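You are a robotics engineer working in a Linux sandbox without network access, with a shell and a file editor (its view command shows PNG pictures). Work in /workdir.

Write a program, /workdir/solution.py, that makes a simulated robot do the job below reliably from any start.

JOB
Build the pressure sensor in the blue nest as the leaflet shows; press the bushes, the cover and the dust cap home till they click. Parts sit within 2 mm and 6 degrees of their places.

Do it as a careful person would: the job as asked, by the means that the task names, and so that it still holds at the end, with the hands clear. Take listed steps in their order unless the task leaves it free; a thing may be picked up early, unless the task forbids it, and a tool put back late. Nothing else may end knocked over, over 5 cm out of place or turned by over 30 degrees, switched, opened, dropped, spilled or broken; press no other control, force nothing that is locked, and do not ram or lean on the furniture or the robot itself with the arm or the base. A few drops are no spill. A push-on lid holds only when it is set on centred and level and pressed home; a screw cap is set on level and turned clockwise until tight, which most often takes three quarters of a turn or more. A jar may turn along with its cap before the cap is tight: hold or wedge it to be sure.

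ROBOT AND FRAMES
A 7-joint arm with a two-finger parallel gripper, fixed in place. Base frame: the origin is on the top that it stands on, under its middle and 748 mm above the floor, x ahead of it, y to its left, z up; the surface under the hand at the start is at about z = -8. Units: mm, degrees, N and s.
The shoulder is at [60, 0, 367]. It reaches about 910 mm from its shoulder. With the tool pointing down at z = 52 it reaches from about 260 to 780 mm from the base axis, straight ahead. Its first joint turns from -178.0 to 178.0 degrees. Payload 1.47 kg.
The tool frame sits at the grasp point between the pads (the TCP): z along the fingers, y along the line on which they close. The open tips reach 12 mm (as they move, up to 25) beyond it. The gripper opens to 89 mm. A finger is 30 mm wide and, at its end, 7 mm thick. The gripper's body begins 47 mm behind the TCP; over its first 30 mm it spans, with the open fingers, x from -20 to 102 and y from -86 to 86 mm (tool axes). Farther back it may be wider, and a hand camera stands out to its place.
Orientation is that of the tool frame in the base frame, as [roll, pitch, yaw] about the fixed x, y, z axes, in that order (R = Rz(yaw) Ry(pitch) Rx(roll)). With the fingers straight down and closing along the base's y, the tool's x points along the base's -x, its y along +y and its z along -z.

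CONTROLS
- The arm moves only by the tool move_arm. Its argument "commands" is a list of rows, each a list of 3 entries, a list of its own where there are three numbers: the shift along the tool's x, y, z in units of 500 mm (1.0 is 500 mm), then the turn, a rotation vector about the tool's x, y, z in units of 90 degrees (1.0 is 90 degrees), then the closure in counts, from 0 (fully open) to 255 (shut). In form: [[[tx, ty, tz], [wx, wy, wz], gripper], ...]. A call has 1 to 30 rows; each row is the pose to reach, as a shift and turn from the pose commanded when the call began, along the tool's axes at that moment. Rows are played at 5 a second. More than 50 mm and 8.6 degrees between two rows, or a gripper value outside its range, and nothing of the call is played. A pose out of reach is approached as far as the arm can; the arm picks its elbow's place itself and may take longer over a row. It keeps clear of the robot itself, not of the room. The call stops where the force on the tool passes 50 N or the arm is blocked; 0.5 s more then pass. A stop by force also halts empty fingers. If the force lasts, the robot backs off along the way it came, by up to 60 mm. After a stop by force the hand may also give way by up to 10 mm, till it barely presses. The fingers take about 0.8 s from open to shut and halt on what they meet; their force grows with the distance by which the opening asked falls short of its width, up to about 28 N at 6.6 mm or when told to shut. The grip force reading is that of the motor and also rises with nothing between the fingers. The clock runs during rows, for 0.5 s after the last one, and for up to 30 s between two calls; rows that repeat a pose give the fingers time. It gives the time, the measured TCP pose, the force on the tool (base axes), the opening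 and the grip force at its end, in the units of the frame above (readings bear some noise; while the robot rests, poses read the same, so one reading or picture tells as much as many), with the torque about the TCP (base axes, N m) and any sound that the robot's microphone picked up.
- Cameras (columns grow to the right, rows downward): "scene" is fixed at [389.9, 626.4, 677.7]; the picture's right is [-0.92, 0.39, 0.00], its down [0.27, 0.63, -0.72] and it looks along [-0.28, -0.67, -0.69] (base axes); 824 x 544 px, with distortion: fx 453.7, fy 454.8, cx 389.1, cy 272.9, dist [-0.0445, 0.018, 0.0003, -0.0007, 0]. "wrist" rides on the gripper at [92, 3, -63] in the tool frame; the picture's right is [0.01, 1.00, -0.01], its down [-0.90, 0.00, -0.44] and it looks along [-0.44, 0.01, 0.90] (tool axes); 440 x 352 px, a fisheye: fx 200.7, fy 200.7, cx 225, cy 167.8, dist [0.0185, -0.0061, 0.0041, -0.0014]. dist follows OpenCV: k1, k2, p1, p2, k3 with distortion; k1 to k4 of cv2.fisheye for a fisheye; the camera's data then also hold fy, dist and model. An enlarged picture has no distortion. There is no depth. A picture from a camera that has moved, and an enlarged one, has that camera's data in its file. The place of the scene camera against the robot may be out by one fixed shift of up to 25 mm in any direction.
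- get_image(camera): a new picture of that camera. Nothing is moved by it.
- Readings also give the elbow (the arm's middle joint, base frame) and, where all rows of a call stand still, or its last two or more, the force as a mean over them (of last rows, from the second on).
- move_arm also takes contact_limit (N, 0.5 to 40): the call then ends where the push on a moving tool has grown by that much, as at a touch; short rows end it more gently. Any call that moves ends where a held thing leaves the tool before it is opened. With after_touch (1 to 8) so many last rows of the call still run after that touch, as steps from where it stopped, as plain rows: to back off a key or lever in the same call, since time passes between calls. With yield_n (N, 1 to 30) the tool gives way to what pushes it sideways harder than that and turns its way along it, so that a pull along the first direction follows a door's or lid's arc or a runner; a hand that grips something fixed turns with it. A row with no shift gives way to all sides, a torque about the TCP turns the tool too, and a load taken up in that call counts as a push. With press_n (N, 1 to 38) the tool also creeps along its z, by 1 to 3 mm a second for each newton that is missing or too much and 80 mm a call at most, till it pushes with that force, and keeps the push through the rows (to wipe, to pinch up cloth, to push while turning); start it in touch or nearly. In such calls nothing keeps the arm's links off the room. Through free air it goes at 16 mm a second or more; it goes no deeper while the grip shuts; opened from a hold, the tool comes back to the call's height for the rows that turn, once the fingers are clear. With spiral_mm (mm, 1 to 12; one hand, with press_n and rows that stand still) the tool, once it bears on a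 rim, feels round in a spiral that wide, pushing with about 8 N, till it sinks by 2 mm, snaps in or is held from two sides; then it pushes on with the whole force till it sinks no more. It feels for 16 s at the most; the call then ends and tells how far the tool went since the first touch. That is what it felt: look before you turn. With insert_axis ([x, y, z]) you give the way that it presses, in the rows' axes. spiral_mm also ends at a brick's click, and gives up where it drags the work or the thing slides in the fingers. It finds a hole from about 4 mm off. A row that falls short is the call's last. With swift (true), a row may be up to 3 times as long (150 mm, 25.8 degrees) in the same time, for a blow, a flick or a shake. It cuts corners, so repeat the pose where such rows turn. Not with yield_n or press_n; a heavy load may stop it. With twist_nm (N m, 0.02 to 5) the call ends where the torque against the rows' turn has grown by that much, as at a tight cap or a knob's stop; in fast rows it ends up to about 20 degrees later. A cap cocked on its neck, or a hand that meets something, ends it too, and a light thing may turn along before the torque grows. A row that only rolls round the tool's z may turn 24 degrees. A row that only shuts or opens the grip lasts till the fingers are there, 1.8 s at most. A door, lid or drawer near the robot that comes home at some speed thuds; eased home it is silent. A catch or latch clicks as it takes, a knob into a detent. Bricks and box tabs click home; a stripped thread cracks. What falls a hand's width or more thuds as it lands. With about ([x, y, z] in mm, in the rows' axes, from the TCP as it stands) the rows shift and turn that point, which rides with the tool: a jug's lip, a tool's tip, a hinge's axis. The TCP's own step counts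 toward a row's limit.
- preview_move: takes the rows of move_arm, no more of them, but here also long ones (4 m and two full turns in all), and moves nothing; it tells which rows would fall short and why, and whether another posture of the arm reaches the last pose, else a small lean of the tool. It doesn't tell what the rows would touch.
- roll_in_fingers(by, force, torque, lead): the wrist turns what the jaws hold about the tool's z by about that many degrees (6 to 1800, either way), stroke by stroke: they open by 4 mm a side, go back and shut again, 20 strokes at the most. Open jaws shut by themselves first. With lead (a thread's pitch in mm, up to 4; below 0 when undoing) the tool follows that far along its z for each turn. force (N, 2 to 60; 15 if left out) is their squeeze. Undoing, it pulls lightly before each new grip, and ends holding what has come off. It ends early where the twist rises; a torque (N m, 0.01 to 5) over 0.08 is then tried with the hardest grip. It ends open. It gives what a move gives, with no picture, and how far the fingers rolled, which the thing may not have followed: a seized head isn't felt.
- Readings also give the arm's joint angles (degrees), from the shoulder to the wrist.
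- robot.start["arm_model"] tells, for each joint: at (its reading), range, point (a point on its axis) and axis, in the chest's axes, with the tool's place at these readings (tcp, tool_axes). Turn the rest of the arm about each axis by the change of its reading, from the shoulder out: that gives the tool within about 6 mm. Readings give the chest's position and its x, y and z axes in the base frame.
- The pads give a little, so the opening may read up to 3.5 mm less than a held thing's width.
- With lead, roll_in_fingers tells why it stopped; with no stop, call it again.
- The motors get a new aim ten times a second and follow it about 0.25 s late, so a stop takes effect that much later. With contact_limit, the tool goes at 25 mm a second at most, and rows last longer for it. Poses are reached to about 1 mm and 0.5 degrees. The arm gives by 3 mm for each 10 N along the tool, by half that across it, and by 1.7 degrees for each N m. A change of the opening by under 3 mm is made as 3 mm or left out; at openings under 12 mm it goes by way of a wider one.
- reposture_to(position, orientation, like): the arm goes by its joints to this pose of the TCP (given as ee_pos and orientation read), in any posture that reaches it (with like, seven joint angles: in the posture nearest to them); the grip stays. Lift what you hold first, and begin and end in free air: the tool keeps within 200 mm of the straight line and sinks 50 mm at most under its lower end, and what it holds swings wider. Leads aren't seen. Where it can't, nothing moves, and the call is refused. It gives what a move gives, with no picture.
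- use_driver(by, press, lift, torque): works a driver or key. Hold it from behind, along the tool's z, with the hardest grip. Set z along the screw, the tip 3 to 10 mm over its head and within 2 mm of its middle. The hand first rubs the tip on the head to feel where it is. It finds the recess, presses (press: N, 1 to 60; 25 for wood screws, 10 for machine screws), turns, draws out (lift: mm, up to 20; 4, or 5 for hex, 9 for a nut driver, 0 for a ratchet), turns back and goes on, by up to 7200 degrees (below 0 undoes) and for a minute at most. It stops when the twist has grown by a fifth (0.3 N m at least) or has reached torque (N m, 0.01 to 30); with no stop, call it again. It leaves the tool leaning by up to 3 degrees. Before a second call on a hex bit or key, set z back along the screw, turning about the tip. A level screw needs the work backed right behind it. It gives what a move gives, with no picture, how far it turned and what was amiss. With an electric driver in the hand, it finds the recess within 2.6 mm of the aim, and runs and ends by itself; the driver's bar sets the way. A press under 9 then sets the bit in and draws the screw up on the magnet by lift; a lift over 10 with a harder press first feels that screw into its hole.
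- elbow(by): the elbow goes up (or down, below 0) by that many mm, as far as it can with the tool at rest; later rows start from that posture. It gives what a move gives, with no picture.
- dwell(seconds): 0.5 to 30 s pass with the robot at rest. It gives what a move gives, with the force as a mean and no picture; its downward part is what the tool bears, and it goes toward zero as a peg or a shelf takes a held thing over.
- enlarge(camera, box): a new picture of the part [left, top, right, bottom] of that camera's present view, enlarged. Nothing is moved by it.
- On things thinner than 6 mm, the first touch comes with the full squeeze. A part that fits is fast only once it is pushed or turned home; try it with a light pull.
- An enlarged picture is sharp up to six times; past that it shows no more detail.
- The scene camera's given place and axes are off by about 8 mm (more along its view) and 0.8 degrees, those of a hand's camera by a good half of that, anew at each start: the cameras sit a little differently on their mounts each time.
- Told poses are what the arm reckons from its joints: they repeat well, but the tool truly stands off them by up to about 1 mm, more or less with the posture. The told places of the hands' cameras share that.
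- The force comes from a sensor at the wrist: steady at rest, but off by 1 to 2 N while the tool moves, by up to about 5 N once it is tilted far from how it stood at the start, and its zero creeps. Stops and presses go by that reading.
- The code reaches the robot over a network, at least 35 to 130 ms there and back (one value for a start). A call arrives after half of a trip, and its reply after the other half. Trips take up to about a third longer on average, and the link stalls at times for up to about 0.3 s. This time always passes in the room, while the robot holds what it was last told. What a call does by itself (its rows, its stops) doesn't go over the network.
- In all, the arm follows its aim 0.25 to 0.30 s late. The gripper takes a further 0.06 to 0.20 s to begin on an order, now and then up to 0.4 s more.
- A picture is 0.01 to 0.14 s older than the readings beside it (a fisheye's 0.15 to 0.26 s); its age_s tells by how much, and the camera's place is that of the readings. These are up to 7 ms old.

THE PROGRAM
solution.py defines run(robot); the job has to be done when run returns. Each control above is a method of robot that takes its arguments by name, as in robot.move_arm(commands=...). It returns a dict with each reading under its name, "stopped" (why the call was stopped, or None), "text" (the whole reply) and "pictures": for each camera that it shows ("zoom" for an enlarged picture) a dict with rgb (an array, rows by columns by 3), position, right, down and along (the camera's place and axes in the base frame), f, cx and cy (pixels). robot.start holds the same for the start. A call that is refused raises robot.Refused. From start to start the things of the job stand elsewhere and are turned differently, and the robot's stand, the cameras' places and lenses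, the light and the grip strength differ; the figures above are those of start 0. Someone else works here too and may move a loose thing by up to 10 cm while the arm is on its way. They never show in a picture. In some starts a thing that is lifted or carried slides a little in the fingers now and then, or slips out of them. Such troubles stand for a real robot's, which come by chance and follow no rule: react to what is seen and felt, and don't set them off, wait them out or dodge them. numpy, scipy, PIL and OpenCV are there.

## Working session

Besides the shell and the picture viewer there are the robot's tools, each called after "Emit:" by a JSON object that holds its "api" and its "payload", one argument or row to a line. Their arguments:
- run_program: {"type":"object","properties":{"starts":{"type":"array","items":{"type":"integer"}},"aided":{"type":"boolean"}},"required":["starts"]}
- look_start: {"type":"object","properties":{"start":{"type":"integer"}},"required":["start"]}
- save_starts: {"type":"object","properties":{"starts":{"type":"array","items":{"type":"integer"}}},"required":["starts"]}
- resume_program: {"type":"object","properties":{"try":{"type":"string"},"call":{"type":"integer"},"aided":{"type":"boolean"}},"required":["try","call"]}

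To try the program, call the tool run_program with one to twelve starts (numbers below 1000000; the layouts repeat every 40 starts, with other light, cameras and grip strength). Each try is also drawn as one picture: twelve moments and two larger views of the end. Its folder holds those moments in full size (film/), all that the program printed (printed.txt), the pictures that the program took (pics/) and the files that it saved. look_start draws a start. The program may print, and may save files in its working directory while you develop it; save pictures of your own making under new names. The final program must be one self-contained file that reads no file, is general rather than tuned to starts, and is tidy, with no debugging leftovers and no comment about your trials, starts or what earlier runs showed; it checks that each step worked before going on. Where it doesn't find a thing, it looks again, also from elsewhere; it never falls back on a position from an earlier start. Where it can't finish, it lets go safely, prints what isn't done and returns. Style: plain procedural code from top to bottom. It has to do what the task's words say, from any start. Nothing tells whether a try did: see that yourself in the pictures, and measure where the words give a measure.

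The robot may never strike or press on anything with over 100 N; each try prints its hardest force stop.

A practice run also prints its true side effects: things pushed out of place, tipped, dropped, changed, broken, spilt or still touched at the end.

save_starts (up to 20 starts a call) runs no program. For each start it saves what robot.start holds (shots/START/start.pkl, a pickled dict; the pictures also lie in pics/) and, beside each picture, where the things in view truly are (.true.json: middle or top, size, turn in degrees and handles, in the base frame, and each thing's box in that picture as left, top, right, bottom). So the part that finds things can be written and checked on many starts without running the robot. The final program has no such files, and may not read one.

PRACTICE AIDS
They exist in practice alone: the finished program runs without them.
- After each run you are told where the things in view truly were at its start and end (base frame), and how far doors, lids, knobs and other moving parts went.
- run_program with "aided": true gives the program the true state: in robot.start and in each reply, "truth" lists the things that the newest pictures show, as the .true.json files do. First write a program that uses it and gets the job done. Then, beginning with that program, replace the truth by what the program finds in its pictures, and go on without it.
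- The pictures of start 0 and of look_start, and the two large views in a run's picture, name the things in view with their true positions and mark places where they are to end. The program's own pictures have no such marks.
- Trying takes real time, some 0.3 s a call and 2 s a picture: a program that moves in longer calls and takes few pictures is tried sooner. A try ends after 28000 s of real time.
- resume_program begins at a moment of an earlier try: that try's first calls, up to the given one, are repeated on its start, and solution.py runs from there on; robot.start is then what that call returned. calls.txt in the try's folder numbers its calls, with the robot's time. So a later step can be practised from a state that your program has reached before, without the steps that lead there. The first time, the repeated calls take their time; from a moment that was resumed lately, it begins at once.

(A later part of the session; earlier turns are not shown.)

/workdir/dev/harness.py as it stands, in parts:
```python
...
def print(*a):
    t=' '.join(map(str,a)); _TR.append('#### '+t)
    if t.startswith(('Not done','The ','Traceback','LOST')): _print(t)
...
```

```bash
cd /workdir && cat src/p5_find.py; cat dev/harness.py; cat rs.sh st.sh sk.sh; cat dev/ed.py
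```

```text
# ---------------------------------------------------------------- finding the parts

def shape_of(name):
    return S["shapes"][kind_of(name)]


def middle_of(name):
    return moved(S["at"][name], shape_of(name)["middle"])


def level_at(point):
    """The height of the bench, the tray or the nest under a point."""
    for name, half, top in (("tray", (125, 70), 8), ("nest", (80, 64), 0)):
        if name in S["at"] and (abs(moved(inv(S["at"][name]), point)[:2]) < np.multiply(half, S["scale"])).all():
            return S["at"][name][2, 3] + top * S["scale"]
    return S["table"]


def surface_behind(point, eye, *but):
    """Where the line of sight through a point meets the bench or what stands on it."""
    heights = S["table"] + np.arange(90, -0.1, -0.5)
    points = eye + np.outer((heights - eye[2]) / (point[2] - eye[2]), point - eye)
    behind = hidden(points, eye, surroundings("robot", "leaflet", *but))
    return points[behind.argmax() if behind.any() else -1]


def resting(kind, attitude, point, level):
    """The pose of a part in that attitude which rests on the level with its middle over the point."""
    form, turn = S["shapes"][kind], frame(turn=turn_of(attitude))
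    x, y, _ = point - moved(turn, form["middle"])
    return frame((x, y, level - moved(turn, form["corners"])[:, 2].min())) @ turn


def grown(mask, size):
    return cv2.dilate(mask.astype(np.uint8), np.ones((size, size), np.uint8)) > 0


def blots_in(picture, middle, half):
    """Coloured and dark patches that may be parts, each as a place and the kinds that it may be."""
    colours, places, inside = top_view(picture, np.r_[middle[:2], S["table"] + 12], half, 2.0)
    eye = eye_of(picture)[:3, 3]

    def behind(things):
        mask = hidden(places[::2, ::2].reshape(-1, 3), eye, things).reshape(inside[::2, ::2].shape)
        mask = cv2.resize(mask.astype(np.uint8), inside.shape[::-1], interpolation=cv2.INTER_NEAREST)
        return grown(mask, 9)

    inside &= ~behind([picture["hand"]] + [(shape_of(name), S["at"][name]) for name in ("robot", "leaflet")])
    if inside.sum() < 500:
        return []
    nest = behind([(shape_of("nest"), raised(S["at"]["nest"], 8))])
    colours = cv2.GaussianBlur(colours / np.median(colours[inside & ~nest], 0), (0, 0), 0.7)
    hue, saturation, value = cv2.split(cv2.cvtColor(colours, cv2.COLOR_RGB2HSV))
    blots = []
    for centre, least, join in ((128, 0.25, 4), (218, 0.33, 6), (28, 0.33, 2)):
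        mask = inside & (saturation > least) & (abs(wrapped(hue - centre)) < 48) & ~(nest & (centre == 218))
        count, labels = cv2.connectedComponents(grown(mask, join).astype(np.uint8))
        for blot in (mask & (labels == label) for label in range(1, count)):
            if 18 < blot.sum() < 1200:
                tint = centre + np.median(wrapped(hue[blot] - centre))
                kinds = [kind for kind in HUES if abs(tint - HUES[kind]) < (20 if centre < 90 else 45)]
                points = places[blot]
                ends = np.array_split(points[points[:, points.std(0).argmax()].argsort()], 2)
                pair = centre < 90 and np.ptp(points, axis=0).max() > 36
                blots += [(part.mean(0), kinds) for part in (ends if pair else [points])]
    plain = inside & ~nest & ~grown(saturation > 0.33, 3)
    light = np.log(np.minimum(value, 1.15) + 0.03)
    dark = cv2.morphologyEx(light * plain, cv2.MORPH_BLACKHAT, np.ones((51, 51), np.uint8))
    rough = cv2.morphologyEx(light, cv2.MORPH_GRADIENT, np.ones((3, 3), np.uint8))
    dark, rough = (cv2.GaussianBlur(np.minimum(layer, 0.5) * plain, (0, 0), 13) for layer in (dark, rough))
    peaks = (dark == cv2.dilate(dark, np.ones((25, 25), np.uint8))) & (dark > 0.14) & (rough > 0.075)
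    return blots + [(place, ["housing", "cover"]) for place in places[peaks]]


def recognise(picture, kind, place, reach):
    """The likeness, or 0 if it is not there, and the pose of a part near the place: upright, tumbled or propped up."""
    form, eye = S["shapes"][kind], eye_of(picture)[:3, 3]
    others = [(shape_of(name), S["at"][name]) for name in ["nest"] + S["done"]]
    level = surface_behind(place, eye, *[name for name in STEPS if kind_of(name) == kind])[2]
    if kind in STANDS and "tray" not in S["at"]:
        level = S["table"] + STANDS[kind][2] * S["scale"]
    point = eye + (place - eye) * np.clip((level + form["middle"][2] - eye[2]) / (place[2] - eye[2]), 0.7, 1.4)

    def fit(angle):
        leans = [frame(turn=moved(spin(side), (angle, 0, 0))) for side in range(0, PERIODS[kind] * bool(angle % 180) or 1, 90)]
        guesses = [resting(kind, spin(yaw) @ leaning, point, level)
                   for leaning in leans for yaw in range(0, 360 if angle % 180 else PERIODS[kind] or 1, 6)]
        return match(picture, form, guesses, reach, (3, 3, 5, 4, 4, 4) if angle else (3, 3, 5, 0.3, 0.3, 4), others)[1]

    handled = S["done"] or S["tried"]
    fits = [fit(angle) for angle in (0,) + (LEANS[kind] if handled or kind in HUES else ())]
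    if handled and max(likeness(picture, form, pose, others) for pose in fits) < 0.75:
        fits += [fit(angle) for angle in (15, 35, 60)]
    pose = max(fits, key=lambda pose: evidence(picture, form, pose, others) * (1.15 if lean(pose) < 3 else 1))
    print("   rec", picture["id"], kind, [(round(lean(f)), round(likeness(picture, form, f), 2), round(evidence(picture, form, f))) for f in fits])  # DEV
    share = likeness(picture, form, pose, others)
    enough = 0.72 if kind in HUES and lean(pose) > 5 else 0.6
    return share * (share > enough and in_view(picture, kind, pose, others)), pose


def in_view(picture, kind, pose, others):
    """Whether enough of a part would show at this pose, and the picture has its colour there."""
    form = S["shapes"][kind]
    _, pixels, normals = outline(picture, form, pose, [picture["hand"]] + others)
    if len(pixels) <= 0.3 * len(outline(picture, form, pose, [picture["hand"]])[1]):
        return False
    inward = pixels_of(picture, moved(pose, form["middle"])) - pixels
    probes = pixels + np.array([-3 * normals, 3 * normals] if kind in HUES else [0.15 * inward, 0.4 * inward])
    hue, saturation, value = cv2.split(cv2.cvtColor(sampled(picture["smooth"], probes), cv2.COLOR_RGB2HSV))
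    if kind in HUES:
        return ((abs(wrapped(hue - HUES[kind])) < 45) & (saturation > 0.35)).any(0).mean() > 0.3
    return ((saturation < 0.5) | (value < 0.04)).mean() > 0.65


def examine(place, kinds, reach):
    """Takes a close picture of a place and notes the missing part of one of these kinds that is there, if any."""
    picture = snap(place, reach + 0.5 * max(shape_of(kind)["size"] for kind in kinds))
    share, pose, kind = max((recognise(picture, kind, place, reach) + (kind,) for kind in kinds), key=lambda fit: fit[0])
    names = [name for name in STEPS if kind_of(name) == kind]
    missing = [name for name in names if name not in S["at"]]
    if missing and share and all(norm((S["at"][name] - pose)[:2, 3]) > 12 for name in names if name in S["at"]):
        S["at"][missing[0]] = pose
        report(missing[0], [picture], share)  # DEV


def search(point, turned=0):
    """Looks over the bench round a point and notes the parts that were not known there."""
    point = polar(np.clip(radius_of(point), 260, 720), np.clip(bearing(point - SHOULDER), -100, 105), S["table"])
    if not stand_over(point, 400, turned):
        return
    picture = snap(point, 230)
    eye = eye_of(picture)[:3, 3]
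    for place, kinds in blots_in(picture, point, 320):
        names = [name for name in STEPS if kind_of(name) in kinds]
        known = [name for name in names if name in S["at"]]
        gaps = [norm(np.cross(middle_of(name) - eye, place - eye)) / norm(place - eye) - 0.5 * shape_of(name)["size"]
                for name in known]
        if known != names and min(gaps, default=99) > 3:
            examine(place, kinds, 35 if "housing" in kinds else 20)


def search_anew(point):
    """Forgets the parts on the bench round a point, since they may have been moved, and looks for them again."""
    for name in STEPS:
        if name in S["at"] and norm(middle_of(name) - point) < 120 < norm(middle_of(name) - middle_of("nest")):
            del S["at"][name]
    search(point)


def find_tray():
    """Finds the kitting tray from the soft parts that it holds."""
    guesses = []
    for a, b in itertools.combinations([name for name in STANDS if name in S["at"]], 2):
        turn = spin(bearing(middle_of(b) - middle_of(a)) - bearing(np.subtract(STANDS[b], STANDS[a])))
        x, y, _ = middle_of(a) - moved(turn, STANDS[a]) * S["scale"]
        guesses.append(frame((x, y, S["table"])) @ turn)
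    for tilt in (0, 25):
        if guesses and "tray" not in S["at"] and stand_over(guesses[0][:3, 3], 280, 0, tilt):
            share, pose = match(snap(guesses[0][:3, 3], 150), shape_of("tray"), guesses, 5, (3, 3, 0.2, 0.1, 0.1, 3))
            print("TRAY", round(share, 2))  # DEV
            if share > 0.4:
                S["at"]["tray"] = pose


def search_bench(names, turned=0):
    """Goes over the bench, patch by patch, till these parts are found."""
    patches = ((300, -110), (300, 110), (0, 110), (0, -110), (-280, 40), (-280, -150), (460, 0), (150, 0), (-150, 0),
               (-430, 100), (150, -240), (150, 220), (-150, 220), (460, 220), (460, -220))
    for x, y in patches:
        if any(name not in S["at"] for name in names):
            search(moved(S["at"]["nest"], (x, y, 0)), turned)
    return all(name in S["at"] for name in names)


def neighbours(*names):
    """What may hide some of these parts."""
    return surroundings(*names, "robot", "leaflet", "tray")


def close_up(name, margin=4):
    return snap(middle_of(name), 0.6 * shape_of(name)["size"] + margin)


def levelled(pose):
    return frame(pose[:3, 3], (0, 0, bearing(pose[:3, 0])))


def slid_to(picture, pose, height):
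    """A pose moved along the line of sight to that height."""
    ray = pose[:3, 3] - eye_of(picture)[:3, 3]
    return frame(ray * (height - pose[2, 3]) / ray[2]) @ pose


def fit_upright(picture, form, pose, level, others):
    """Fits an upright part that rests on a known level; its size in the picture has a say in its height."""
    pose = best_fit(picture, form, slid_to(picture, levelled(pose), level), (1, 1, 1, 0.01, 0.01, 1), others)
    pose = slid_to(picture, pose, level + np.clip((pose[2, 3] - level) / 2, -0.35, 0.35))
    return refine(picture, form, pose, (1, 1, 0.001, 0.01, 0.01, 1), others, (4, 3, 2))


def in_nest(pose):
    return norm((pose[:3, 3] - middle_of("nest"))[:2]) < 60


def second_thoughts(picture, kind, pose, others):
    """A pose that fits clearly better than this poor fit, if there is one: nearer, farther, or in another attitude."""
    form = S["shapes"][kind]
    depths = [slid_to(picture, pose, pose[2, 3] + rise) for rise in range(-15, 16, 3)]
    fits = [best_fit(picture, form, match(picture, form, depths, 4, FREE, others)[1], FREE, others)]
    found, tumbled = recognise(picture, kind, moved(pose, form["middle"]), 10)
    best = max(fits + [tumbled] * bool(found), key=lambda fit: evidence(picture, form, fit, others))
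    return best if evidence(picture, form, best, others) > 1.15 * evidence(picture, form, pose, others) else pose


def sight(name):
    """Fits a part's pose to a close picture of it.  True if it is there."""
    kind, form, others = kind_of(name), shape_of(name), neighbours(name)
    entry = STEPS[name][2] * in_nest(S["at"][name])
    picture = close_up(name, 6 + 0.3 * entry)
    guesses = [raised(S["at"][name], height) @ spin(turn)
               for height in np.arange(0, entry + 2, 3) for turn in range(0, PERIODS[kind] or 1, 90)]
    pose = best_fit(picture, form, match(picture, form, guesses, 8, FREE, others)[1], FREE, others)
    if likeness(picture, form, pose, others) < (0.8 if kind in HUES else 0.6):
        pose = second_thoughts(picture, kind, pose, others)
    share = likeness(picture, form, pose, others)
    level = min(level_at(pose[:3, 3]), S["table"] + 15 * S["scale"], key=lambda z: abs(z - pose[2, 3]))
    if S["seated"] and in_nest(pose):
        # Fewer of its edges show once it is home, so that pose needs less evidence.
        seat = nearest_seat(name, pose)
        home = fit_upright(picture, form, seat, seat[2, 3], others)
        if evidence(picture, form, home, others) > 0.75 * evidence(picture, form, pose, others):
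            pose = home
    elif lean(pose) < 7 and abs(pose[2, 3] - level) < 5 and not in_nest(pose):
        upright = fit_upright(picture, form, pose, level, others)
        if likeness(picture, form, upright, others) > share - 0.12:
            pose = upright
    if not PERIODS[kind]:
        pose = pose @ spin(-turn_of(inv(S["at"][name]) @ pose)[2])
    there = share > 0.5 and in_view(picture, kind, pose, others)
    if there:
        S["at"][name] = pose
    report(name, [picture], share)  # DEV
    return there


def locate(name):
    """Finds a part: where it was last seen, else round that spot, else on the nest or anywhere on the bench."""
    for turned in (0, 30, -60, 90, 0):
        places = [seats_of(name)[0][:3, 3]] + list(moved(S["at"]["nest"], rectangle(-50, 50, -40, 40, 5)))
        if name in S["at"]:
            places.insert(0, middle_of(name))
            if any(stand_over(places[0], 170, *view) and sight(name) for view in ((turned, -15), (turned + 50, 5))):
                return True
            del S["at"][name]
            search_anew(places[0])
        for place in places:
            if name not in S["at"] and stand_over(place, 300, turned):
                examine(place, [kind_of(name)], 48)
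        search_bench([name], turned)
    return False




# ======== development harness
import pickle as _pk, time as _tm, traceback as _tb
_LOG=[]; np.set_printoptions(suppress=True,linewidth=220)
_snap=snap
def snap(point=None,radius=0.0):
    import sys
    p=_snap(point,radius)
    q={k:v for k,v in p.items() if k not in('smooth','hand','tint')}
    q.update(tag=sys._getframe(1).f_code.co_name,point=point,radius=radius,tool=S['tool'],width=S['width'],truth=_W.truth,mount=S['mount'],at=dict(S['at']),table=S['table'],scale=S.get('scale'),held=S['held'],grasp=S.get('grasp'),call=_W.n)
    p['id']=len(_LOG); _LOG.append(q); return p
class _W:
    truth=None; n=0
    def __init__(s,r): s.r=r; s.start=r.start; s.Refused=r.Refused
    def __getattr__(s,k):
        def f(**kw):
            try: o=getattr(s.r,k)(**kw)
            except s.r.Refused as e: print('   REFUSED',k,str(e)[:200],np.round(kw.get('position',0)),np.round(kw.get('like',0))); raise
            _W.n+=1
            if 'truth' in o: _W.truth=o['truth']
            if k in('move_arm','reposture_to'):
                _TR.append('%d %s %s %s %s F%s w%s g%s j%s %s %s %s'%(_W.n,o['t'],k[:3],o['ee_pos'],o['orientation'],o['ft_force'],o['gripper_width'],o['gripper_force'],[round(j) for j in o['joint angles']],{a:b for a,b in kw.items() if a not in('commands','position','like','orientation')} or '',(o['stopped'] or '')[:110],o.get('heard') or ''))
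                if o.get('heard') or (o['stopped'] and 'as much as was asked' not in o['stopped']): print('   !',_W.n,o['ee_pos'],o['stopped'],o.get('heard'))
            return o
        return f
_TR=[]
_print=print
def print(*a):
    t=' '.join(map(str,a)); _TR.append('#### '+t)
    if t.startswith(('Not done','The ','Traceback','LOST')): _print(t)
_run=run
def run(robot):
    t=_tm.time(); c=_tm.process_time()
    try: _run(_W(robot))
    except Exception: print(_tb.format_exc())
    finally:
        _pk.dump(dict(pics=_LOG,S={k:v for k,v in S.items() if k not in('robot','shapes')}),open('log.pkl','wb'))
        open('trace.txt','w').write('\n'.join(_TR))
        _print('real %.0f cpu %.0f'%(_tm.time()-t,_tm.process_time()-c))
_NM={'open housing':'housing','flanged bush':'bush','contact block':'block','circuit board':'board','gel ring':'ring','cover gasket':'gasket','stem cover':'cover','stem seal':'seal','dust cap':'cap'}
def mark(p,name,pose): _LOG[p['id']]['fit']=(name,pose)
def report(name,pictures,shares):
    M=S['at'][name]; s=''
    for p in pictures: mark(p,name,M)
    ts=[t for t in _W.truth or [] if _NM.get(t['name'])==kind_of(name)]
    if ts:
        t=min(ts,key=lambda t:norm(t['centre']-M[:3,3])); s='err %s tilt %s'%((middle_of(name)-t['centre']).round(1),t.get('tilt'))
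    print('  see',[p['id'] for p in pictures],np.round(shares,2),'lean %.1f'%lean(M),s)
_assemble=assemble
def assemble(name):
    _pk.dump({k:v for k,v in S.items() if k not in('robot','shapes')},open('ck_%s.pkl'%name.replace(' ',''),'wb')); print('== STEP',name,'call',_W.n)
    return _assemble(name)
def restore(robot,run,name):
    S.update(_pk.load(open('/workdir/runs/%s/ck_%s.pkl'%(run,name.replace(' ','')),'rb'))); S.update(robot=robot,shapes=draw_shapes(S['scale']))
# rs.sh RUN from to [extra]
cd /workdir; (echo "RES=('$1','$2','$3')"; cat dev/res.py $4) > /tmp/res.py; sh mk.sh /tmp/res.py; grep "== STEP $2" runs/$1/trace.txt
# st.sh RUN step
sh /workdir/tr.sh $1 | awk -v s="== STEP $2 " 'index($0,"== STEP")==1{p=index($0,s)==1} p' | grep -v "^   rec" | awk '/^  press/{n++; if(n>1&&n%4)next} !/^  press/{n=0} {print}' | cut -c1-130
# sk.sh RUN step: short form
sh /workdir/st.sh $1 "$2" | grep -v "REFUSED\|^  seat\|^  press\|^  ease" | sed 's/  at grip \[.*\] /  at /; s/; the commanded.*//; s/^  see \[\([0-9]*\)\]/ s\1/; s/ err \[.*\] tilt/ T/; s/^  held \([0-9]*\) \[\(.*\)\]/ h\1 [\2]/; s/  */ /g; s/\(grip [0-9.]* [0-9.]*\) .*/\1/' | tr '\n' ';' | sed 's/;[a-z]* *[12]* misfit/\nM/g'; echo
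import glob
def sub(a,b):
    fs=[f for f in sorted(glob.glob('/workdir/src/p*.py')) if a in open(f).read()]
    assert len(fs)==1,(a,fs)
    s=open(fs[0]).read(); assert s.count(a)==1,(a,s.count(a)); open(fs[0],'w').write(s.replace(a,b))
def redef(name,text):
    import re
    for f in sorted(glob.glob('/workdir/src/p*.py')):
        s=open(f).read(); m=re.search(r'^def %s\(.*?(?=\n\n\n)'%name,s,re.S|re.M)
        if m:
            t=text.strip('\n')
            open(f,'w').write(s[:m.start()]+t+s[m.end()+(0 if t else 3):]); return
    raise KeyError(name)
```

```bash
cd /workdir && ls runs | tail -8 && cat tr.sh && grep -n "at grip" runs/049*/trace.txt | head -20; grep -n "passed\|force" runs/049*/trace.txt | cut -c1-250 | head
```

```text
045_start140
045_start145
045_start146
046_start117
047_start117
048_start114
049_start117
050_start117
grep -h '^####' /workdir/runs/$1*/trace.txt | cut -c6-420
474:####   at grip [0.4, 0.3, 0.5] 0.32 slant 32
506:####   at grip [0.2, 0.3, -0.1] 1.96 slant 0
530:####   at grip [0.5, 0.5, -0.4] 1.68 slant 0
554:####   at grip [0.6, 0.2, -0.3] 1.81 slant 0
179:129 991.3 mov [197.2, 575.9, 52.1] [179.9, 0.0, 5.1] F[0.3, 0.0, 0.5] w44.4 g0.1 j[76, 47, 0, 96, 0, 37, 72] {'contact_limit': 3} stopped in row 3: the force on the tool changed by as much as was asked; the commanded pose now lies on the ro 
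484:339 1387.3 mov [109.6, 427.7, 22.3] [179.6, -16.4, 15.7] F[0.6, 0.8, 0.0] w3.6 g25.1 j[91, 33, -7, 133, -54, 14, 122] {'contact_limit': 3} stopped in row 7: the force on the tool changed by as much as was asked; the commanded pose now lies on the
504:357 1413.3 mov [106.0, 449.2, 17.1] [179.9, 0.3, 105.5] F[0.4, 0.4, 0.2] w12.8 g0.0 j[82, 36, 1, 130, -4, 15, -18] {'contact_limit': 3} stopped in row 6: the force on the tool changed by as much as was asked; the commanded pose now lies on the ro
507:359 1415.9 mov [105.9, 450.0, 19.9] [179.9, 0.2, 105.5] F[0.5, 0.2, 3.4] w0.0 g21.4 j[82, 35, 1, 130, -4, 16, -18]  stopped in row 2: the force on the tool passed its limit at 85 N (the readings are from after the stop); the c 
508:####    ! 359 [105.9, 450.0, 19.9] stopped in row 2: the force on the tool passed its limit at 85 N (the readings are from after the stop); the commanded pose is now the measured one None
528:376 1439.5 mov [50.0, 434.0, 17.1] [-179.9, 0.2, 104.7] F[0.1, 0.5, 0.0] w14.8 g0.0 j[91, 34, 0, 133, 0, 13, -13] {'contact_limit': 3} stopped in row 6: the force on the tool changed by as much as was asked; the commanded pose now lies on the ro 
552:395 1471.8 mov [51.5, 436.2, 17.1] [-180.0, 0.1, -77.3] F[0.6, 0.0, 0.2] w14.0 g0.1 j[99, 34, -6, 133, 15, 13, 157] {'contact_limit': 3} stopped in row 6: the force on the tool changed by as much as was asked; the commanded pose now lies on the r
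582:421 1511.9 mov [198.9, 574.7, 52.5] [-180.0, 0.1, -175.1] F[0.8, 0.0, 0.7] w44.0 g0.1 j[74, 47, 3, 97, -4, 36, -106] {'contact_limit': 3} stopped in row 6: the force on the tool changed by as much as was asked; the commanded pose now lies on the 
```

```bash
cd /workdir && sed -n 484,560p runs/049*/trace.txt | cut -c1-200 | sed 's/the force on the tool changed by as much as was asked.*/TOUCH/'; python3 -c "
import numpy as np
f=lambda w: np.sqrt(55**2-(w/2-8.94)**2)-30.04
for w in (0,3.6,6,12.8,14.8,18,24,30,40,50): print(w, round(f(w),2))"
```

```text
339 1387.3 mov [109.6, 427.7, 22.3] [179.6, -16.4, 15.7] F[0.6, 0.8, 0.0] w3.6 g25.1 j[91, 33, -7, 133, -54, 14, 122] {'contact_limit': 3} stopped in row 7: the force on the tool changed by as much as
340 1388.5 mov [109.6, 427.7, 22.3] [179.6, -16.4, 15.7] F[0.8, 0.8, -0.1] w12.8 g0.1 j[91, 33, -7, 133, -54, 14, 122]   
341 1390.0 mov [109.6, 427.7, 32.5] [179.6, -16.4, 15.7] F[0.7, 0.6, -0.2] w12.8 g0.0 j[90, 31, -6, 134, -53, 16, 121]   
342 1391.4 mov [109.5, 427.9, 74.8] [179.6, -16.4, 15.7] F[0.5, 0.6, 0.0] w12.8 g0.1 j[86, 23, -1, 137, -47, 21, 114]   
343 1394.5 rep [85.0, 451.6, 322.4] [179.8, -0.1, 87.7] F[0.2, 0.6, -0.7] w12.8 g0.0 j[82, -3, 5, 121, 0, 62, -1]   
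344 1395.4 mov [85.1, 451.2, 322.2] [179.8, -0.1, 87.7] F[0.3, 0.4, -0.5] w12.8 g0.0 j[82, -3, 5, 121, 0, 62, -1]   
####    rec 65 gasket [(0, 0.98, 1002)]
####   see [65] 0.98 lean 0.1 err [ 0.1 -0.7  0.3] tilt 0
####    rec 66 cap [(0, 0.75, 102), (96, 0.33, 1), (180, 0.57, 75)]
####   see [66] 0.75 lean 0.1 err [ 1.   0.1 -1.5] tilt 0
348 1398.8 rep [84.8, 423.0, 110.2] [-180.0, 15.1, 87.6] F[-0.1, 0.0, -0.7] w12.8 g0.1 j[85, 24, 2, 124, -1, 48, 0]   
349 1399.7 mov [84.9, 423.2, 110.7] [179.9, 14.9, 87.6] F[0.4, 0.0, -0.5] w12.8 g0.0 j[85, 23, 2, 124, -1, 48, 0]   
####   see [67] 0.99 lean 0.0 err [ 0.  -0.6 -0. ] tilt 0
#### gasket misfit [180.1 -26.7  10.6] t 1399.7
351 1403.0 mov [84.9, 423.2, 110.7] [179.9, 14.9, 87.6] F[0.3, 0.2, -0.5] w12.8 g0.1 j[85, 23, 2, 124, -1, 48, 0]   
352 1404.3 rep [106.6, 449.1, 68.2] [179.9, 0.3, 105.5] F[0.7, 0.3, -0.5] w12.8 g0.0 j[82, 27, 2, 132, -3, 22, -19]   
353 1405.2 mov [106.5, 449.2, 68.5] [179.9, 0.3, 105.5] F[0.6, 0.6, -0.3] w12.8 g0.1 j[82, 27, 2, 132, -3, 22, -19]   
####   see [68] 0.98 lean 0.0 err [-0.3 -0.7 -0.2] tilt 0
355 1408.2 mov [106.5, 449.2, 68.5] [179.9, 0.3, 105.5] F[0.4, 0.7, -0.3] w12.8 g0.1 j[82, 27, 2, 132, -3, 22, -19]   
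356 1411.5 mov [106.0, 449.3, 21.9] [179.9, 0.3, 105.5] F[0.8, 0.5, -0.2] w12.8 g0.0 j[82, 35, 1, 130, -4, 16, -18] {'contact_limit': 4}  
357 1413.3 mov [106.0, 449.2, 17.1] [179.9, 0.3, 105.5] F[0.4, 0.4, 0.2] w12.8 g0.0 j[82, 36, 1, 130, -4, 15, -18] {'contact_limit': 3} stopped in row 6: the force on the tool changed by as much as wa
358 1414.3 mov [105.9, 449.1, 18.3] [179.9, 0.3, 105.5] F[0.2, 0.3, -0.1] w12.8 g0.0 j[82, 35, 1, 130, -4, 15, -18]   
####   at grip [0.2, 0.3, -0.1] 1.96 slant 0
359 1415.9 mov [105.9, 450.0, 19.9] [179.9, 0.2, 105.5] F[0.5, 0.2, 3.4] w0.0 g21.4 j[82, 35, 1, 130, -4, 16, -18]  stopped in row 2: the force on the tool passed its limit at 85 N (the readings are f
####    ! 359 [105.9, 450.0, 19.9] stopped in row 2: the force on the tool passed its limit at 85 N (the readings are from after the stop); the commanded pose is now the measured one None
360 1416.8 mov [105.9, 450.0, 19.9] [179.8, 0.1, 105.5] F[0.2, 0.7, 3.4] w0.0 g22.8 j[82, 35, 1, 130, -4, 16, -18]   
####   grip 3.5 0.0 [ 0.8  0.3 -3.6]
361 1418.2 mov [105.8, 449.3, 18.3] [179.8, 0.1, 105.5] F[0.3, 0.3, 0.1] w14.8 g0.0 j[82, 35, 1, 130, -4, 15, -18]   
362 1420.0 mov [105.6, 447.9, 66.9] [179.8, 0.1, 105.5] F[0.3, 0.6, -0.3] w14.8 g0.0 j[81, 27, 2, 132, -4, 21, -19]   
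363 1421.7 rep [85.6, 449.5, 322.3] [180.0, -0.2, 87.9] F[0.4, 0.6, -0.5] w14.8 g0.0 j[82, -3, 5, 122, 0, 62, -1]   
364 1422.5 mov [85.7, 449.7, 322.0] [-179.9, 0.0, 87.9] F[0.5, 0.4, -0.3] w14.8 g0.0 j[82, -3, 5, 122, 0, 62, -2]   
####    rec 70 gasket [(0, 0.98, 1006)]
####   see [70] 0.98 lean 0.1 err [ 0.  -1.1 -0.5] tilt 0
####    rec 71 cap [(0, 0.78, 106), (97, 0.35, 5), (180, 0.57, 75)]
####   see [71] 0.78 lean 0.1 err [ 1.2  0.4 -0.6] tilt 0
368 1425.9 rep [83.9, 423.7, 109.2] [179.9, 15.1, 87.5] F[0.6, 0.4, -0.1] w14.8 g0.1 j[87, 24, 0, 124, 0, 48, 0]   
369 1426.8 mov [84.2, 423.5, 109.6] [179.8, 14.9, 87.5] F[0.2, 0.4, -0.4] w14.8 g0.0 j[87, 24, 0, 124, 0, 48, 0]   
####   see [72] 0.99 lean 0.0 err [ 0.2 -1.1 -0. ] tilt 0
#### gasket misfit [179.6 -26.7   9.8] t 1426.8
371 1430.4 rep [50.3, 434.3, 68.5] [-179.9, 0.2, 104.8] F[0.3, 0.9, -0.2] w14.8 g0.1 j[91, 25, 0, 135, 0, 20, -14]   
372 1431.3 mov [50.3, 434.2, 68.7] [-179.9, 0.2, 104.7] F[0.4, 0.7, -0.5] w14.8 g0.0 j[91, 25, 0, 136, 0, 20, -14]   
####   see [73] 0.98 lean 0.0 err [ 0.  -1.7 -0.1] tilt 0
374 1434.4 mov [50.3, 434.3, 68.6] [-179.9, 0.2, 104.7] F[0.4, 0.9, -0.2] w14.8 g0.0 j[91, 25, 0, 136, 0, 20, -14]   
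375 1437.6 mov [49.9, 433.8, 21.9] [-179.9, 0.2, 104.7] F[0.5, 0.7, -0.1] w14.8 g0.0 j[91, 33, 0, 134, 0, 14, -13] {'contact_limit': 4}  
376 1439.5 mov [50.0, 434.0, 17.1] [-179.9, 0.2, 104.7] F[0.1, 0.5, 0.0] w14.8 g0.0 j[91, 34, 0, 133, 0, 13, -13] {'contact_limit': 3} stopped in row 6: the force on the tool changed by as much as was
377 1440.5 mov [50.0, 434.2, 18.1] [-179.9, 0.2, 104.7] F[0.5, 0.5, -0.4] w14.8 g0.1 j[91, 34, 0, 133, 0, 13, -13]   
####   at grip [0.5, 0.5, -0.4] 1.68 slant 0
378 1442.0 mov [50.0, 434.2, 18.0] [-179.9, 0.2, 104.7] F[0.4, 0.5, -0.2] w3.6 g24.9 j[91, 34, 0, 133, 0, 13, -13]   
379 1442.8 mov [50.0, 434.2, 18.0] [-179.9, 0.2, 104.7] F[0.5, 0.5, -0.2] w3.6 g25.5 j[91, 34, 0, 133, 0, 13, -13]   
####   grip 3.5 3.6 [ 0.2  0.2 -1.6]
380 1444.2 mov [49.7, 434.5, 28.7] [-179.9, 0.2, 104.7] F[0.4, 0.4, -0.3] w3.6 g24.7 j[91, 32, 0, 134, 0, 15, -13]   
381 1445.9 mov [50.0, 434.6, 68.7] [-179.9, 0.2, 104.7] F[0.5, 0.5, -0.2] w3.6 g24.8 j[90, 25, 1, 136, -1, 20, -13]   
382 1447.4 rep [57.7, 443.4, 68.6] [-179.9, 0.2, 95.6] F[1.1, 0.6, -0.3] w0.0 g22.6 j[91, 26, -1, 134, 1, 21, -6]  the held thing left the tool; the commanded pose is now the measured one 
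####    ! 382 [57.7, 443.4, 68.6] the held thing left the tool; the commanded pose is now the measured one None
383 1448.8 mov [56.3, 443.3, 68.7] [-179.8, 0.2, 95.8] F[0.6, 0.7, -0.1] w0.0 g23.2 j[91, 26, -1, 134, 1, 21, -6]   
#### LOST gasket 0.0 [ 85. 446.  43.]
384 1451.0 mov [56.0, 443.0, 98.9] [-179.8, 0.2, 95.8] F[0.6, 0.6, -0.2] w0.0 g23.2 j[91, 20, 0, 134, 1, 25, -6]   
385 1452.7 mov [56.0, 443.1, 98.7] [-179.8, 0.2, 95.8] F[0.4, 0.7, 0.0] w60.0 g0.1 j[91, 21, 0, 134, 1, 25, -6]   
386 1454.0 rep [91.3, 427.5, 109.6] [179.9, 15.0, 86.8] F[0.3, -0.2, -0.8] w60.0 g0.0 j[89, 24, -3, 123, 1, 48, -2]   
387 1454.8 mov [91.0, 427.6, 109.5] [179.9, 15.0, 86.9] F[0.2, 0.1, -0.5] w60.0 g0.0 j[89, 24, -3, 123, 1, 48, -2]   
####   see [74] 0.99 lean 0.0 err [ 0.2 -1.  -0.3] tilt 0
#### gasket misfit [178.9 -26.9   7.7] t 1454.8
389 1458.6 mov [91.0, 427.5, 109.6] [179.9, 15.0, 86.9] F[-0.1, 0.0, -0.7] w14.0 g0.0 j[89, 24, -3, 123, 1, 48, -2]   
390 1462.8 rep [51.4, 435.6, 68.6] [-180.0, 0.2, -77.4] F[0.5, 0.2, -0.1] w14.0 g0.1 j[93, 25, -2, 136, 2, 20, 167]   
391 1463.7 mov [51.4, 435.5, 68.5] [179.9, 0.2, -77.3] F[0.8, 0.2, 0.0] w14.0 g0.1 j[93, 25, -2, 136, 2, 20, 167]   
####   see [75] 0.93 lean 0.0 err [ 0.9 -0.6 -0.3] tilt 0
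393 1466.7 mov [51.4, 435.6, 68.6] [179.9, 0.2, -77.3] F[0.6, 0.3, -0.3] w14.0 g0.1 j[93, 25, -2, 136, 2, 20, 167]   
394 1469.9 mov [51.4, 436.2, 21.0] [-180.0, 0.2, -77.3] F[0.7, 0.6, -0.5] w14.0 g0.0 j[100, 34, -6, 133, 15, 14, 157] {'contact_limit': 4}  
395 1471.8 mov [51.5, 436.2, 17.1] [-180.0, 0.1, -77.3] F[0.6, 0.0, 0.2] w14.0 g0.1 j[99, 34, -6, 133, 15, 13, 157] {'contact_limit': 3} stopped in row 6: the force on the tool changed by as much as w
396 1472.9 mov [51.5, 436.0, 18.1] [-180.0, 0.2, -77.3] F[0.6, 0.2, -0.3] w14.0 g0.0 j[99, 34, -6, 133, 15, 14, 157]   
####   at grip [0.6, 0.2, -0.3] 1.81 slant 0
397 1474.3 mov [51.5, 435.9, 18.0] [-180.0, 0.2, -77.3] F[0.6, 0.2, -0.5] w3.6 g25.2 j[99, 34, -6, 133, 15, 14, 157]   
398 1475.1 mov [51.5, 435.9, 18.0] [-180.0, 0.2, -77.3] F[0.5, 0.2, -0.6] w3.6 g24.9 j[99, 34, -6, 133, 15, 14, 157]   
####   grip 3.5 3.6 [ 0.2  0.  -1.7]
399 1476.6 mov [51.7, 436.0, 28.5] [-180.0, 0.1, -77.3] F[0.7, 0.6, -0.1] w3.6 g24.8 j[100, 32, -7, 133, 15, 15, 157]   
400 1478.2 mov [52.0, 435.3, 68.1] [-180.0, 0.1, -77.3] F[0.4, 0.5, -0.2] w3.6 g25.6 j[102, 25, -10, 135, 12, 20, 159]   
401 1482.7 rep [227.7, 578.1, 81.2] [180.0, 0.1, 95.1] F[0.5, 0.6, -0.2] w3.6 g25.0 j[72, 45, 2, 94, -2, 41, -20]   
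0 24.23
3.6 24.49
6 24.64
12.8 24.9
14.8 24.94
18 24.96
24 24.87
30 24.63
40 23.84
50 22.56
```

```bash
cd /workdir && sh tr.sh 049 | grep -v "^  square\|^  press\|^  ease" | cut -c1-130 | head -90; cat dev/g9.py
```

```text
== STEP gasket call 1
   rec 0 gasket [(0, 0.27, -47), (16, 0.32, -125), (33, 0.26, -207), (56, 0.22, -248)]
  see [0] 0.28 lean 0.2 err [  35.4 -298.9  -19.1] tilt 13
   rec 1 gasket [(0, 0.47, -74), (24, 0.44, -115), (39, 0.45, -26), (57, 0.42, 33)]
  see [1] 0.34 lean 0.2 err [  35.4 -298.9  -19.1] tilt 13
   rec 3 board [(0, 0.11, -140), (131, 0.32, -21), (179, 0.28, -39), (14, 0.11, -140), (35, 0.25, -91), (66, 0.28, -31)]
   rec 3 seal [(0, 1.0, 116)]
  see [3] 1.0 lean 0.1 err [-0.8 -0.9 -3.6] tilt 0
   rec 4 gasket [(0, 0.36, 21), (20, 0.55, 4), (36, 0.54, 68), (64, 0.49, 132)]
   rec 5 gasket [(0, 0.67, 419), (12, 0.91, 653), (38, 0.66, 408), (60, 0.68, 353)]
  see [5] 0.91 lean 12.4 err [ 0.2 -1.  -0.3] tilt 13
  see [6] 0.83 lean 12.4 err [ 0.5 -1.1 -0.2] tilt 13
  seat 7 [ 0.64 -0.07 -0.08] 0.24 0.8
gasket misfit [ 5.5  7.3 15.4] t 785.9
  seat 8 [-0.48 -1.23 -0.01] 0.05 0.79
  seat 9 [-0.73 -0.07 -0.05] 0.11 0.74
   rec 10 gasket [(0, 0.59, 393), (14, 0.64, 565), (28, 0.27, -22), (58, 0.45, 48)]
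  see [10] 0.6 lean 3.5 err [-0.2  2.6  2.7] tilt 12
  seat 11 [-0.46 -0.83  0.06] 0.16 0.8
gasket misfit [6.6 7.  3.5] t 830.1
   rec 13 gasket [(0, 0.62, 415), (14, 0.63, 522), (35, 0.39, 105), (61, 0.32, -56)]
  see [13] 0.78 lean 12.6 err [ 0.5 -0.4  1. ] tilt 12
  seat 14 [-0.48 -0.43 -0.03] 0.15 0.81
gasket misfit [ 3.2  5.3 12.6] t 850.8
  seat 15 [-0.98 -0.4  -0.1 ] -0.02 0.83
  seat 16 [-0.78 -0.9  -0.13] 0.06 0.82
   rec 17 gasket [(1, 0.48, 338), (9, 0.51, 420), (27, 0.52, 213), (61, 0.42, 109)]
  see [17] 0.62 lean 0.1 err [0.2 2.3 1.3] tilt 11
  seat 18 [-0.54 -0.69 -0.09] 0.2 0.77
gasket misfit [4.3 6.4 0.3] t 898.2
   rec 19 gasket [(1, 0.23, -103), (15, 0.42, 126), (37, 0.36, 109), (58, 0.47, 79)]
  see [19] 0.47 lean 0.1 err [0.2 2.3 1.3] tilt 11
   rec 21 gasket [(1, 0.42, 143), (14, 0.62, 539), (28, 0.49, 191), (60, 0.44, 119)]
  see [21] 0.61 lean 0.3 err [0.2 2.2 1.4] tilt 11
  seat 22 [-0.69 -0.53  0.04] 0.18 0.76
gasket misfit [4.4 6.6 0.3] t 930.4
  seat 23 [-0.73  0.01 -0.17] 0.06 0.72
  seat 24 [-0.58 -0.77 -0.13] 0.11 0.8
  see [25] 0.83 lean 0.9 err [ 1.  -1.1 -2.6] tilt 11
  seat 26 [-0.34 -0.28  0.08] 0.24 0.8
gasket misfit [0.9 2.8 1. ] t 979.0
  seat 27 [-0.79 -0.47  0.01] 0.01 0.81
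   rec 28 gasket [(1, 0.56, 463), (13, 0.46, 329), (36, 0.52, 332), (62, 0.32, 26)]
  see [28] 0.8 lean 11.6 err [ 0.4 -0.2  0.3] tilt 12
  seat 29 [ 0.55 -0.83  0.07] 0.18 0.81
gasket misfit [ 4.3  4.9 11.6] t 1023.5
  seat 30 [ 0.12  0.09 -0.  ] 0.11 0.84
  seat 31 [-0.47 -0.89  0.14] 0.1 0.83
   rec 32 gasket [(0, 0.57, 425), (12, 0.87, 959), (32, 0.39, 19), (59, 0.35, 60)]
  see [32] 0.93 lean 12.1 err [ 0.4 -0.8  0.1] tilt 12
  seat 33 [-0.52 -0.53  0.23] 0.21 0.81
gasket misfit [ 4.8  4.6 12.1] t 1072.0
  see [35] 0.91 lean 12.2 err [ 0.4 -0.7  0.4] tilt 12
  seat 36 [-0.63 -0.58  0.21] 0.15 0.82
gasket misfit [ 5.1  4.8 12.2] t 1092.7
  seat 37 [ 0.32 -0.7   0.06] 0.22 0.83
  seat 38 [-0.77 -0.94  0.11] 0.09 0.8
   rec 39 gasket [(0, 0.63, 569), (10, 0.56, 525), (37, 0.4, 95), (57, 0.33, -7)]
  see [39] 0.63 lean 0.3 err [-0.1  2.   2. ] tilt 12
  seat 40 [-0.54 -0.72  0.12] 0.13 0.78
gasket misfit [7.  6.3 0.3] t 1136.9
   rec 42 gasket [(0, 0.66, 527), (13, 0.76, 803), (37, 0.41, 83), (58, 0.32, -12)]
  see [42] 0.77 lean 12.7 err [0.1 0.  0.7] tilt 12
  seat 43 [-0.55 -0.64  0.19] 0.15 0.83
gasket misfit [ 4.7  5.2 12.7] t 1158.9
  seat 44 [ 0.09 -0.62  0.06] 0.18 0.83
  seat 45 [-0.71 -1.15  0.02] -0.01 0.82
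   rec 46 gasket [(0, 0.56, 472), (12, 0.9, 983), (22, 0.45, 190), (56, 0.37, 72)]
  see [46] 0.93 lean 12.0 err [ 0.1 -0.8  0.2] tilt 12
  seat 47 [-0.57 -0.57  0.17] 0.17 0.82
gasket misfit [ 4.9  4.7 12. ] t 1207.2
  see [49] 0.92 lean 12.0 err [ 0.1 -0.4  0.1] tilt 12
  seat 50 [-0.32 -0.66  0.26] 0.18 0.83
gasket misfit [ 5.   4.7 12. ] t 1229.5
  seat 51 [-0.06 -0.66 -0.05] 0.17 0.84
  seat 52 [-0.66 -1.02  0.02] 0.04 0.83
   rec 53 gasket [(0, 0.55, 411), (12, 0.8, 919), (30, 0.33, 72), (58, 0.3, -27)]
  see [53] 0.86 lean 11.7 err [ 0.3 -0.8  0.4] tilt 12
  seat 54 [-0.57 -0.65  0.21] 0.13 0.8
gasket misfit [ 4.9  4.8 11.7] t 1273.7
  see [56] 0.86 lean 12.0 err [ 0.3 -1.   0.1] tilt 12
  seat 57 [-0.41 -0.66  0.14] 0.18 0.79
gasket misfit [ 4.5  4.5 12. ] t 1295.5
  seat 58 [ 0.03 -0.8   0.06] 0.15 0.84
  seat 59 [-0.6  -1.03 -0.07] -0.13 0.83
   rec 60 gasket [(0, 0.64, 569), (12, 0.8, 861), (35, 0.4, 104), (57, 0.35, 13)]
  see [60] 0.81 lean 12.3 err [ 0.2 -0.5  0.9] tilt 12
  seat 61 [-0.32 -0.6   0.12] 0.07 0.83
gasket misfit [ 4.9  5.3 12.3] t 1338.8
   rec 62 gasket [(0, 0.72, 735), (8, 0.57, 609), (32, 0.77, 685), (57, 0.49, 356)]
# replay sight on single pictures
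exec(open('/workdir/dev/off.py').read())
def report(name,ps,sh): ps[0]['share']=sh
ims=[]
for a in sys.argv[1:]:
    r,i=a.split(':'); P=load(runs(r)[0]); p=P[int(i)]
    name,old=p['fit']; k=kind_of(name); prep(p); names=list(STEPS)
    S.update(mount=p['mount'],at=dict(p['at']),done=names[:names.index(name)],tried=[],seated=False,tool=p['tool'])
    snap=lambda *a:p
    ok=sight(name); M=S['at'][name]
    ts=[t for t in p['truth'] or [] if NM.get(t['name'])==k]
    ims.append(over(p,[(shape_of(k),M)],1,'%s %s %.2f %s'%(a,ok,p['share'],[(moved(M,shape_of(k)['middle'])-t['centre']).round(1).tolist() for t in ts]),others=[p['hand']]+neighbours(name)))
save(ims,min(4,len(ims)))
```

```bash
cd /workdir && cat dev/off.py | head -60; cat dev/d4.py
```

```text
import glob,pickle,sys,time
exec(''.join(open(f).read() for f in sorted(glob.glob('/workdir/src/p*.py'))))
np.set_printoptions(suppress=True,precision=2,linewidth=200)
def load(run):
    d=pickle.load(open(run+'/log.pkl','rb')); S.clear(); S.update(d['S']); S['seated']=False; S['shapes']=draw_shapes(S.get('scale',1.0))
    for i,p in enumerate(d['pics']): p['id']=i
    return d['pics']
def prep(p):
    p['hand']=(hand_shape(p['width']),p['tool']); p['smooth']=cv2.GaussianBlur((p["rgb"].astype(np.float32)/255)**1.4,(0,0),0.8); p["tint"]=(p["smooth"]+0.004)/(p["smooth"].sum(2,keepdims=True)+0.012)**0.75; return p
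def over(p,things,k=1,text='',gam=.8,others=None):
    im=cv2.resize((255*(p['rgb']/255)**gam).astype(np.uint8),None,fx=k,fy=k,interpolation=cv2.INTER_CUBIC if k>=1 else cv2.INTER_AREA)
    for n,(f,M) in enumerate(things):
        _,u,_=outline(p,f,M,[t for j,t in enumerate(things) if j!=n] if others is None else others,3/k)
        u=((u+.5)*k-.5).round().astype(int); im[u[:,1],u[:,0]]=(255,0,255)
    cv2.putText(im,text,(3,13),0,.42,(255,0,0),1); return im
def save(ims,n,name='s'):
    h=max(i.shape[0] for i in ims); w=max(i.shape[1] for i in ims)
    ims=[np.pad(i,((0,h-i.shape[0]),(0,w-i.shape[1]),(0,0))) for i in ims]
    while len(ims)%n: ims.append(ims[0]*0)
    cv2.imwrite(f'/workdir/view/{name}.png',np.vstack([np.hstack(ims[i:i+n]) for i in range(0,len(ims),n)])[...,::-1])
def runs(*pre): return sorted(sum([glob.glob('/workdir/runs/%s*'%p) for p in pre],[]),key=lambda r:(int(r.split('start')[-1])%40,r))
NM={'open housing':'housing','flanged bush':'bush','contact block':'block','circuit board':'board','gel ring':'ring','cover gasket':'gasket','stem cover':'cover','stem seal':'seal','dust cap':'cap'}
def true_pose(t):
    M=frame(t['centre'][:2]+[t['foot_top_z'][0]],(0,0,t['yaw']))
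    return M@frame((0,13*S['scale'],0)) if t['name']=='open housing' else M
# offline planner check: d4.py from to [shift]
exec(open('/workdir/dev/off.py').read())
P=load('/workdir/runs/029_start89'); base=dict(S)
T=pickle.load(open('/workdir/dev/truth40.pkl','rb')); N=pickle.load(open('/workdir/dev/nest40.pkl','rb'))
def swing(goal,joints):
    S['aim']=goal.copy(); S['tool']=goal.copy(); S['reply']=dict(S['reply'],stopped=None); S['reply']['joint angles']=list(joints); return True
def play(*a,**k): return True
def layout(L):
    S.update(base); ts=T[L]; h=[t for t in ts if t['name']=='open housing'][0]
    k=h['size'][0]/106; S.update(scale=k,shapes=draw_shapes(k),table=h['foot_top_z'][0],seated=False,held=None,done=[],width=30)
    at={'robot':np.eye(4),'nest':frame((N[L][0],N[L][1],S['table']+12*k),(0,0,N[L][2]))}; at['leaflet']=at['nest']@frame((0,380,-12)); S['at']=at
    for t in ts:
        n=NM.get(t['name']) or {'leaflet':'leaflet','kitting board':'tray'}[t['name']]
        if n=='bush': n='bush 2' if 'bush 1' in at else 'bush 1'
        at[n]=true_pose(t); at[n][2,3]=S['table']+k*min((0,8,15),key=lambda z:abs(S['table']+z*k-at[n][2,3]))
    if 'tray' not in at and 'ring' in at and 'gasket' in at:
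        turn=spin(bearing(middle_of('gasket')-middle_of('ring'))-bearing(np.subtract(STANDS['gasket'],STANDS['ring'])))
        x,y,_=middle_of('ring')-moved(turn,STANDS['ring'])*k; at['tray']=frame((x,y,S['table']))@turn
def trial(name):
    out=''
    S['tried']=[]
    for n in range(7):
        S['held']=None
        if not stand_over(middle_of(name),170,0,-15): return out+' NOVIEW'
        t=time.time(); hold,place=plan_for(name) or (None,None); t=time.time()-t
        if t>8: out+=' (%.0fs)'%t
        if hold is None: return out+' NOPLAN r=%.0f %s'%(radius_of(middle_of(name)),middle_of(name).round())
        tool=S['at'][name]@inv(hold[1]); S['width']=hold[3]; S['tried'].append(tool)
        if not travel(backed(tool,LIFT)): out+=' notravel'; continue
        S['at'].pop(name); S.update(held=name,grasp=hold[1],width=hold[2])
        if place is None:
            seat=best_seat(name,hold[1],hold[2])[1]
            if lean(tool)<175: out+=' tilted %.0f'%(180-lean(tool))
            return out+('' if travel(raised(seat@inv(hold[1]),STEPS[name][2]+28)) else ' NOCARRY')
        out+=' (w%.0f %.0f>%.0f c%.0f f%.0f L%.0f)'%(hold[2]/S['scale'],180-lean(tool),180-lean(place@inv(hold[1])),hold[0]-slant(tool),fall(name,hold[1],place),lean(place))
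        if not travel(raised(place@inv(hold[1]),LIFT)): out+=' NOCARRY'
        a=min(leans_of(name),key=lambda a:abs(a-lean(place)+(12 if a==90 and lean(place)<60 else 0)))
        ax=np.cross(UP,place[:3,2]); ax=ax/max(norm(ax),1e-9)
        S['at'][name]=resting(kind_of(name),frame(turn=ax*(a-lean(place)))@place,moved(place,shape_of(name)['middle']),S['table'])
    return out+' LOOP'
if __name__=='__main__':
  for L in range(int(sys.argv[1]),int(sys.argv[2])):
    layout(L); line=''
    if len(sys.argv)>3:
        dz=float(sys.argv[3])-S['table']; S['table']+=dz
        for n in S['at']:
            if n!='robot': S['at'][n]=raised(S['at'][n],dz)
    for name in STEPS:
        if name in S['at']:
            o=trial(name)
            if o: line+=' | '+name+o
        S['held']=None; S['at'][name]=seats_of(name)[0]
    print(L,line,flush=True)
```

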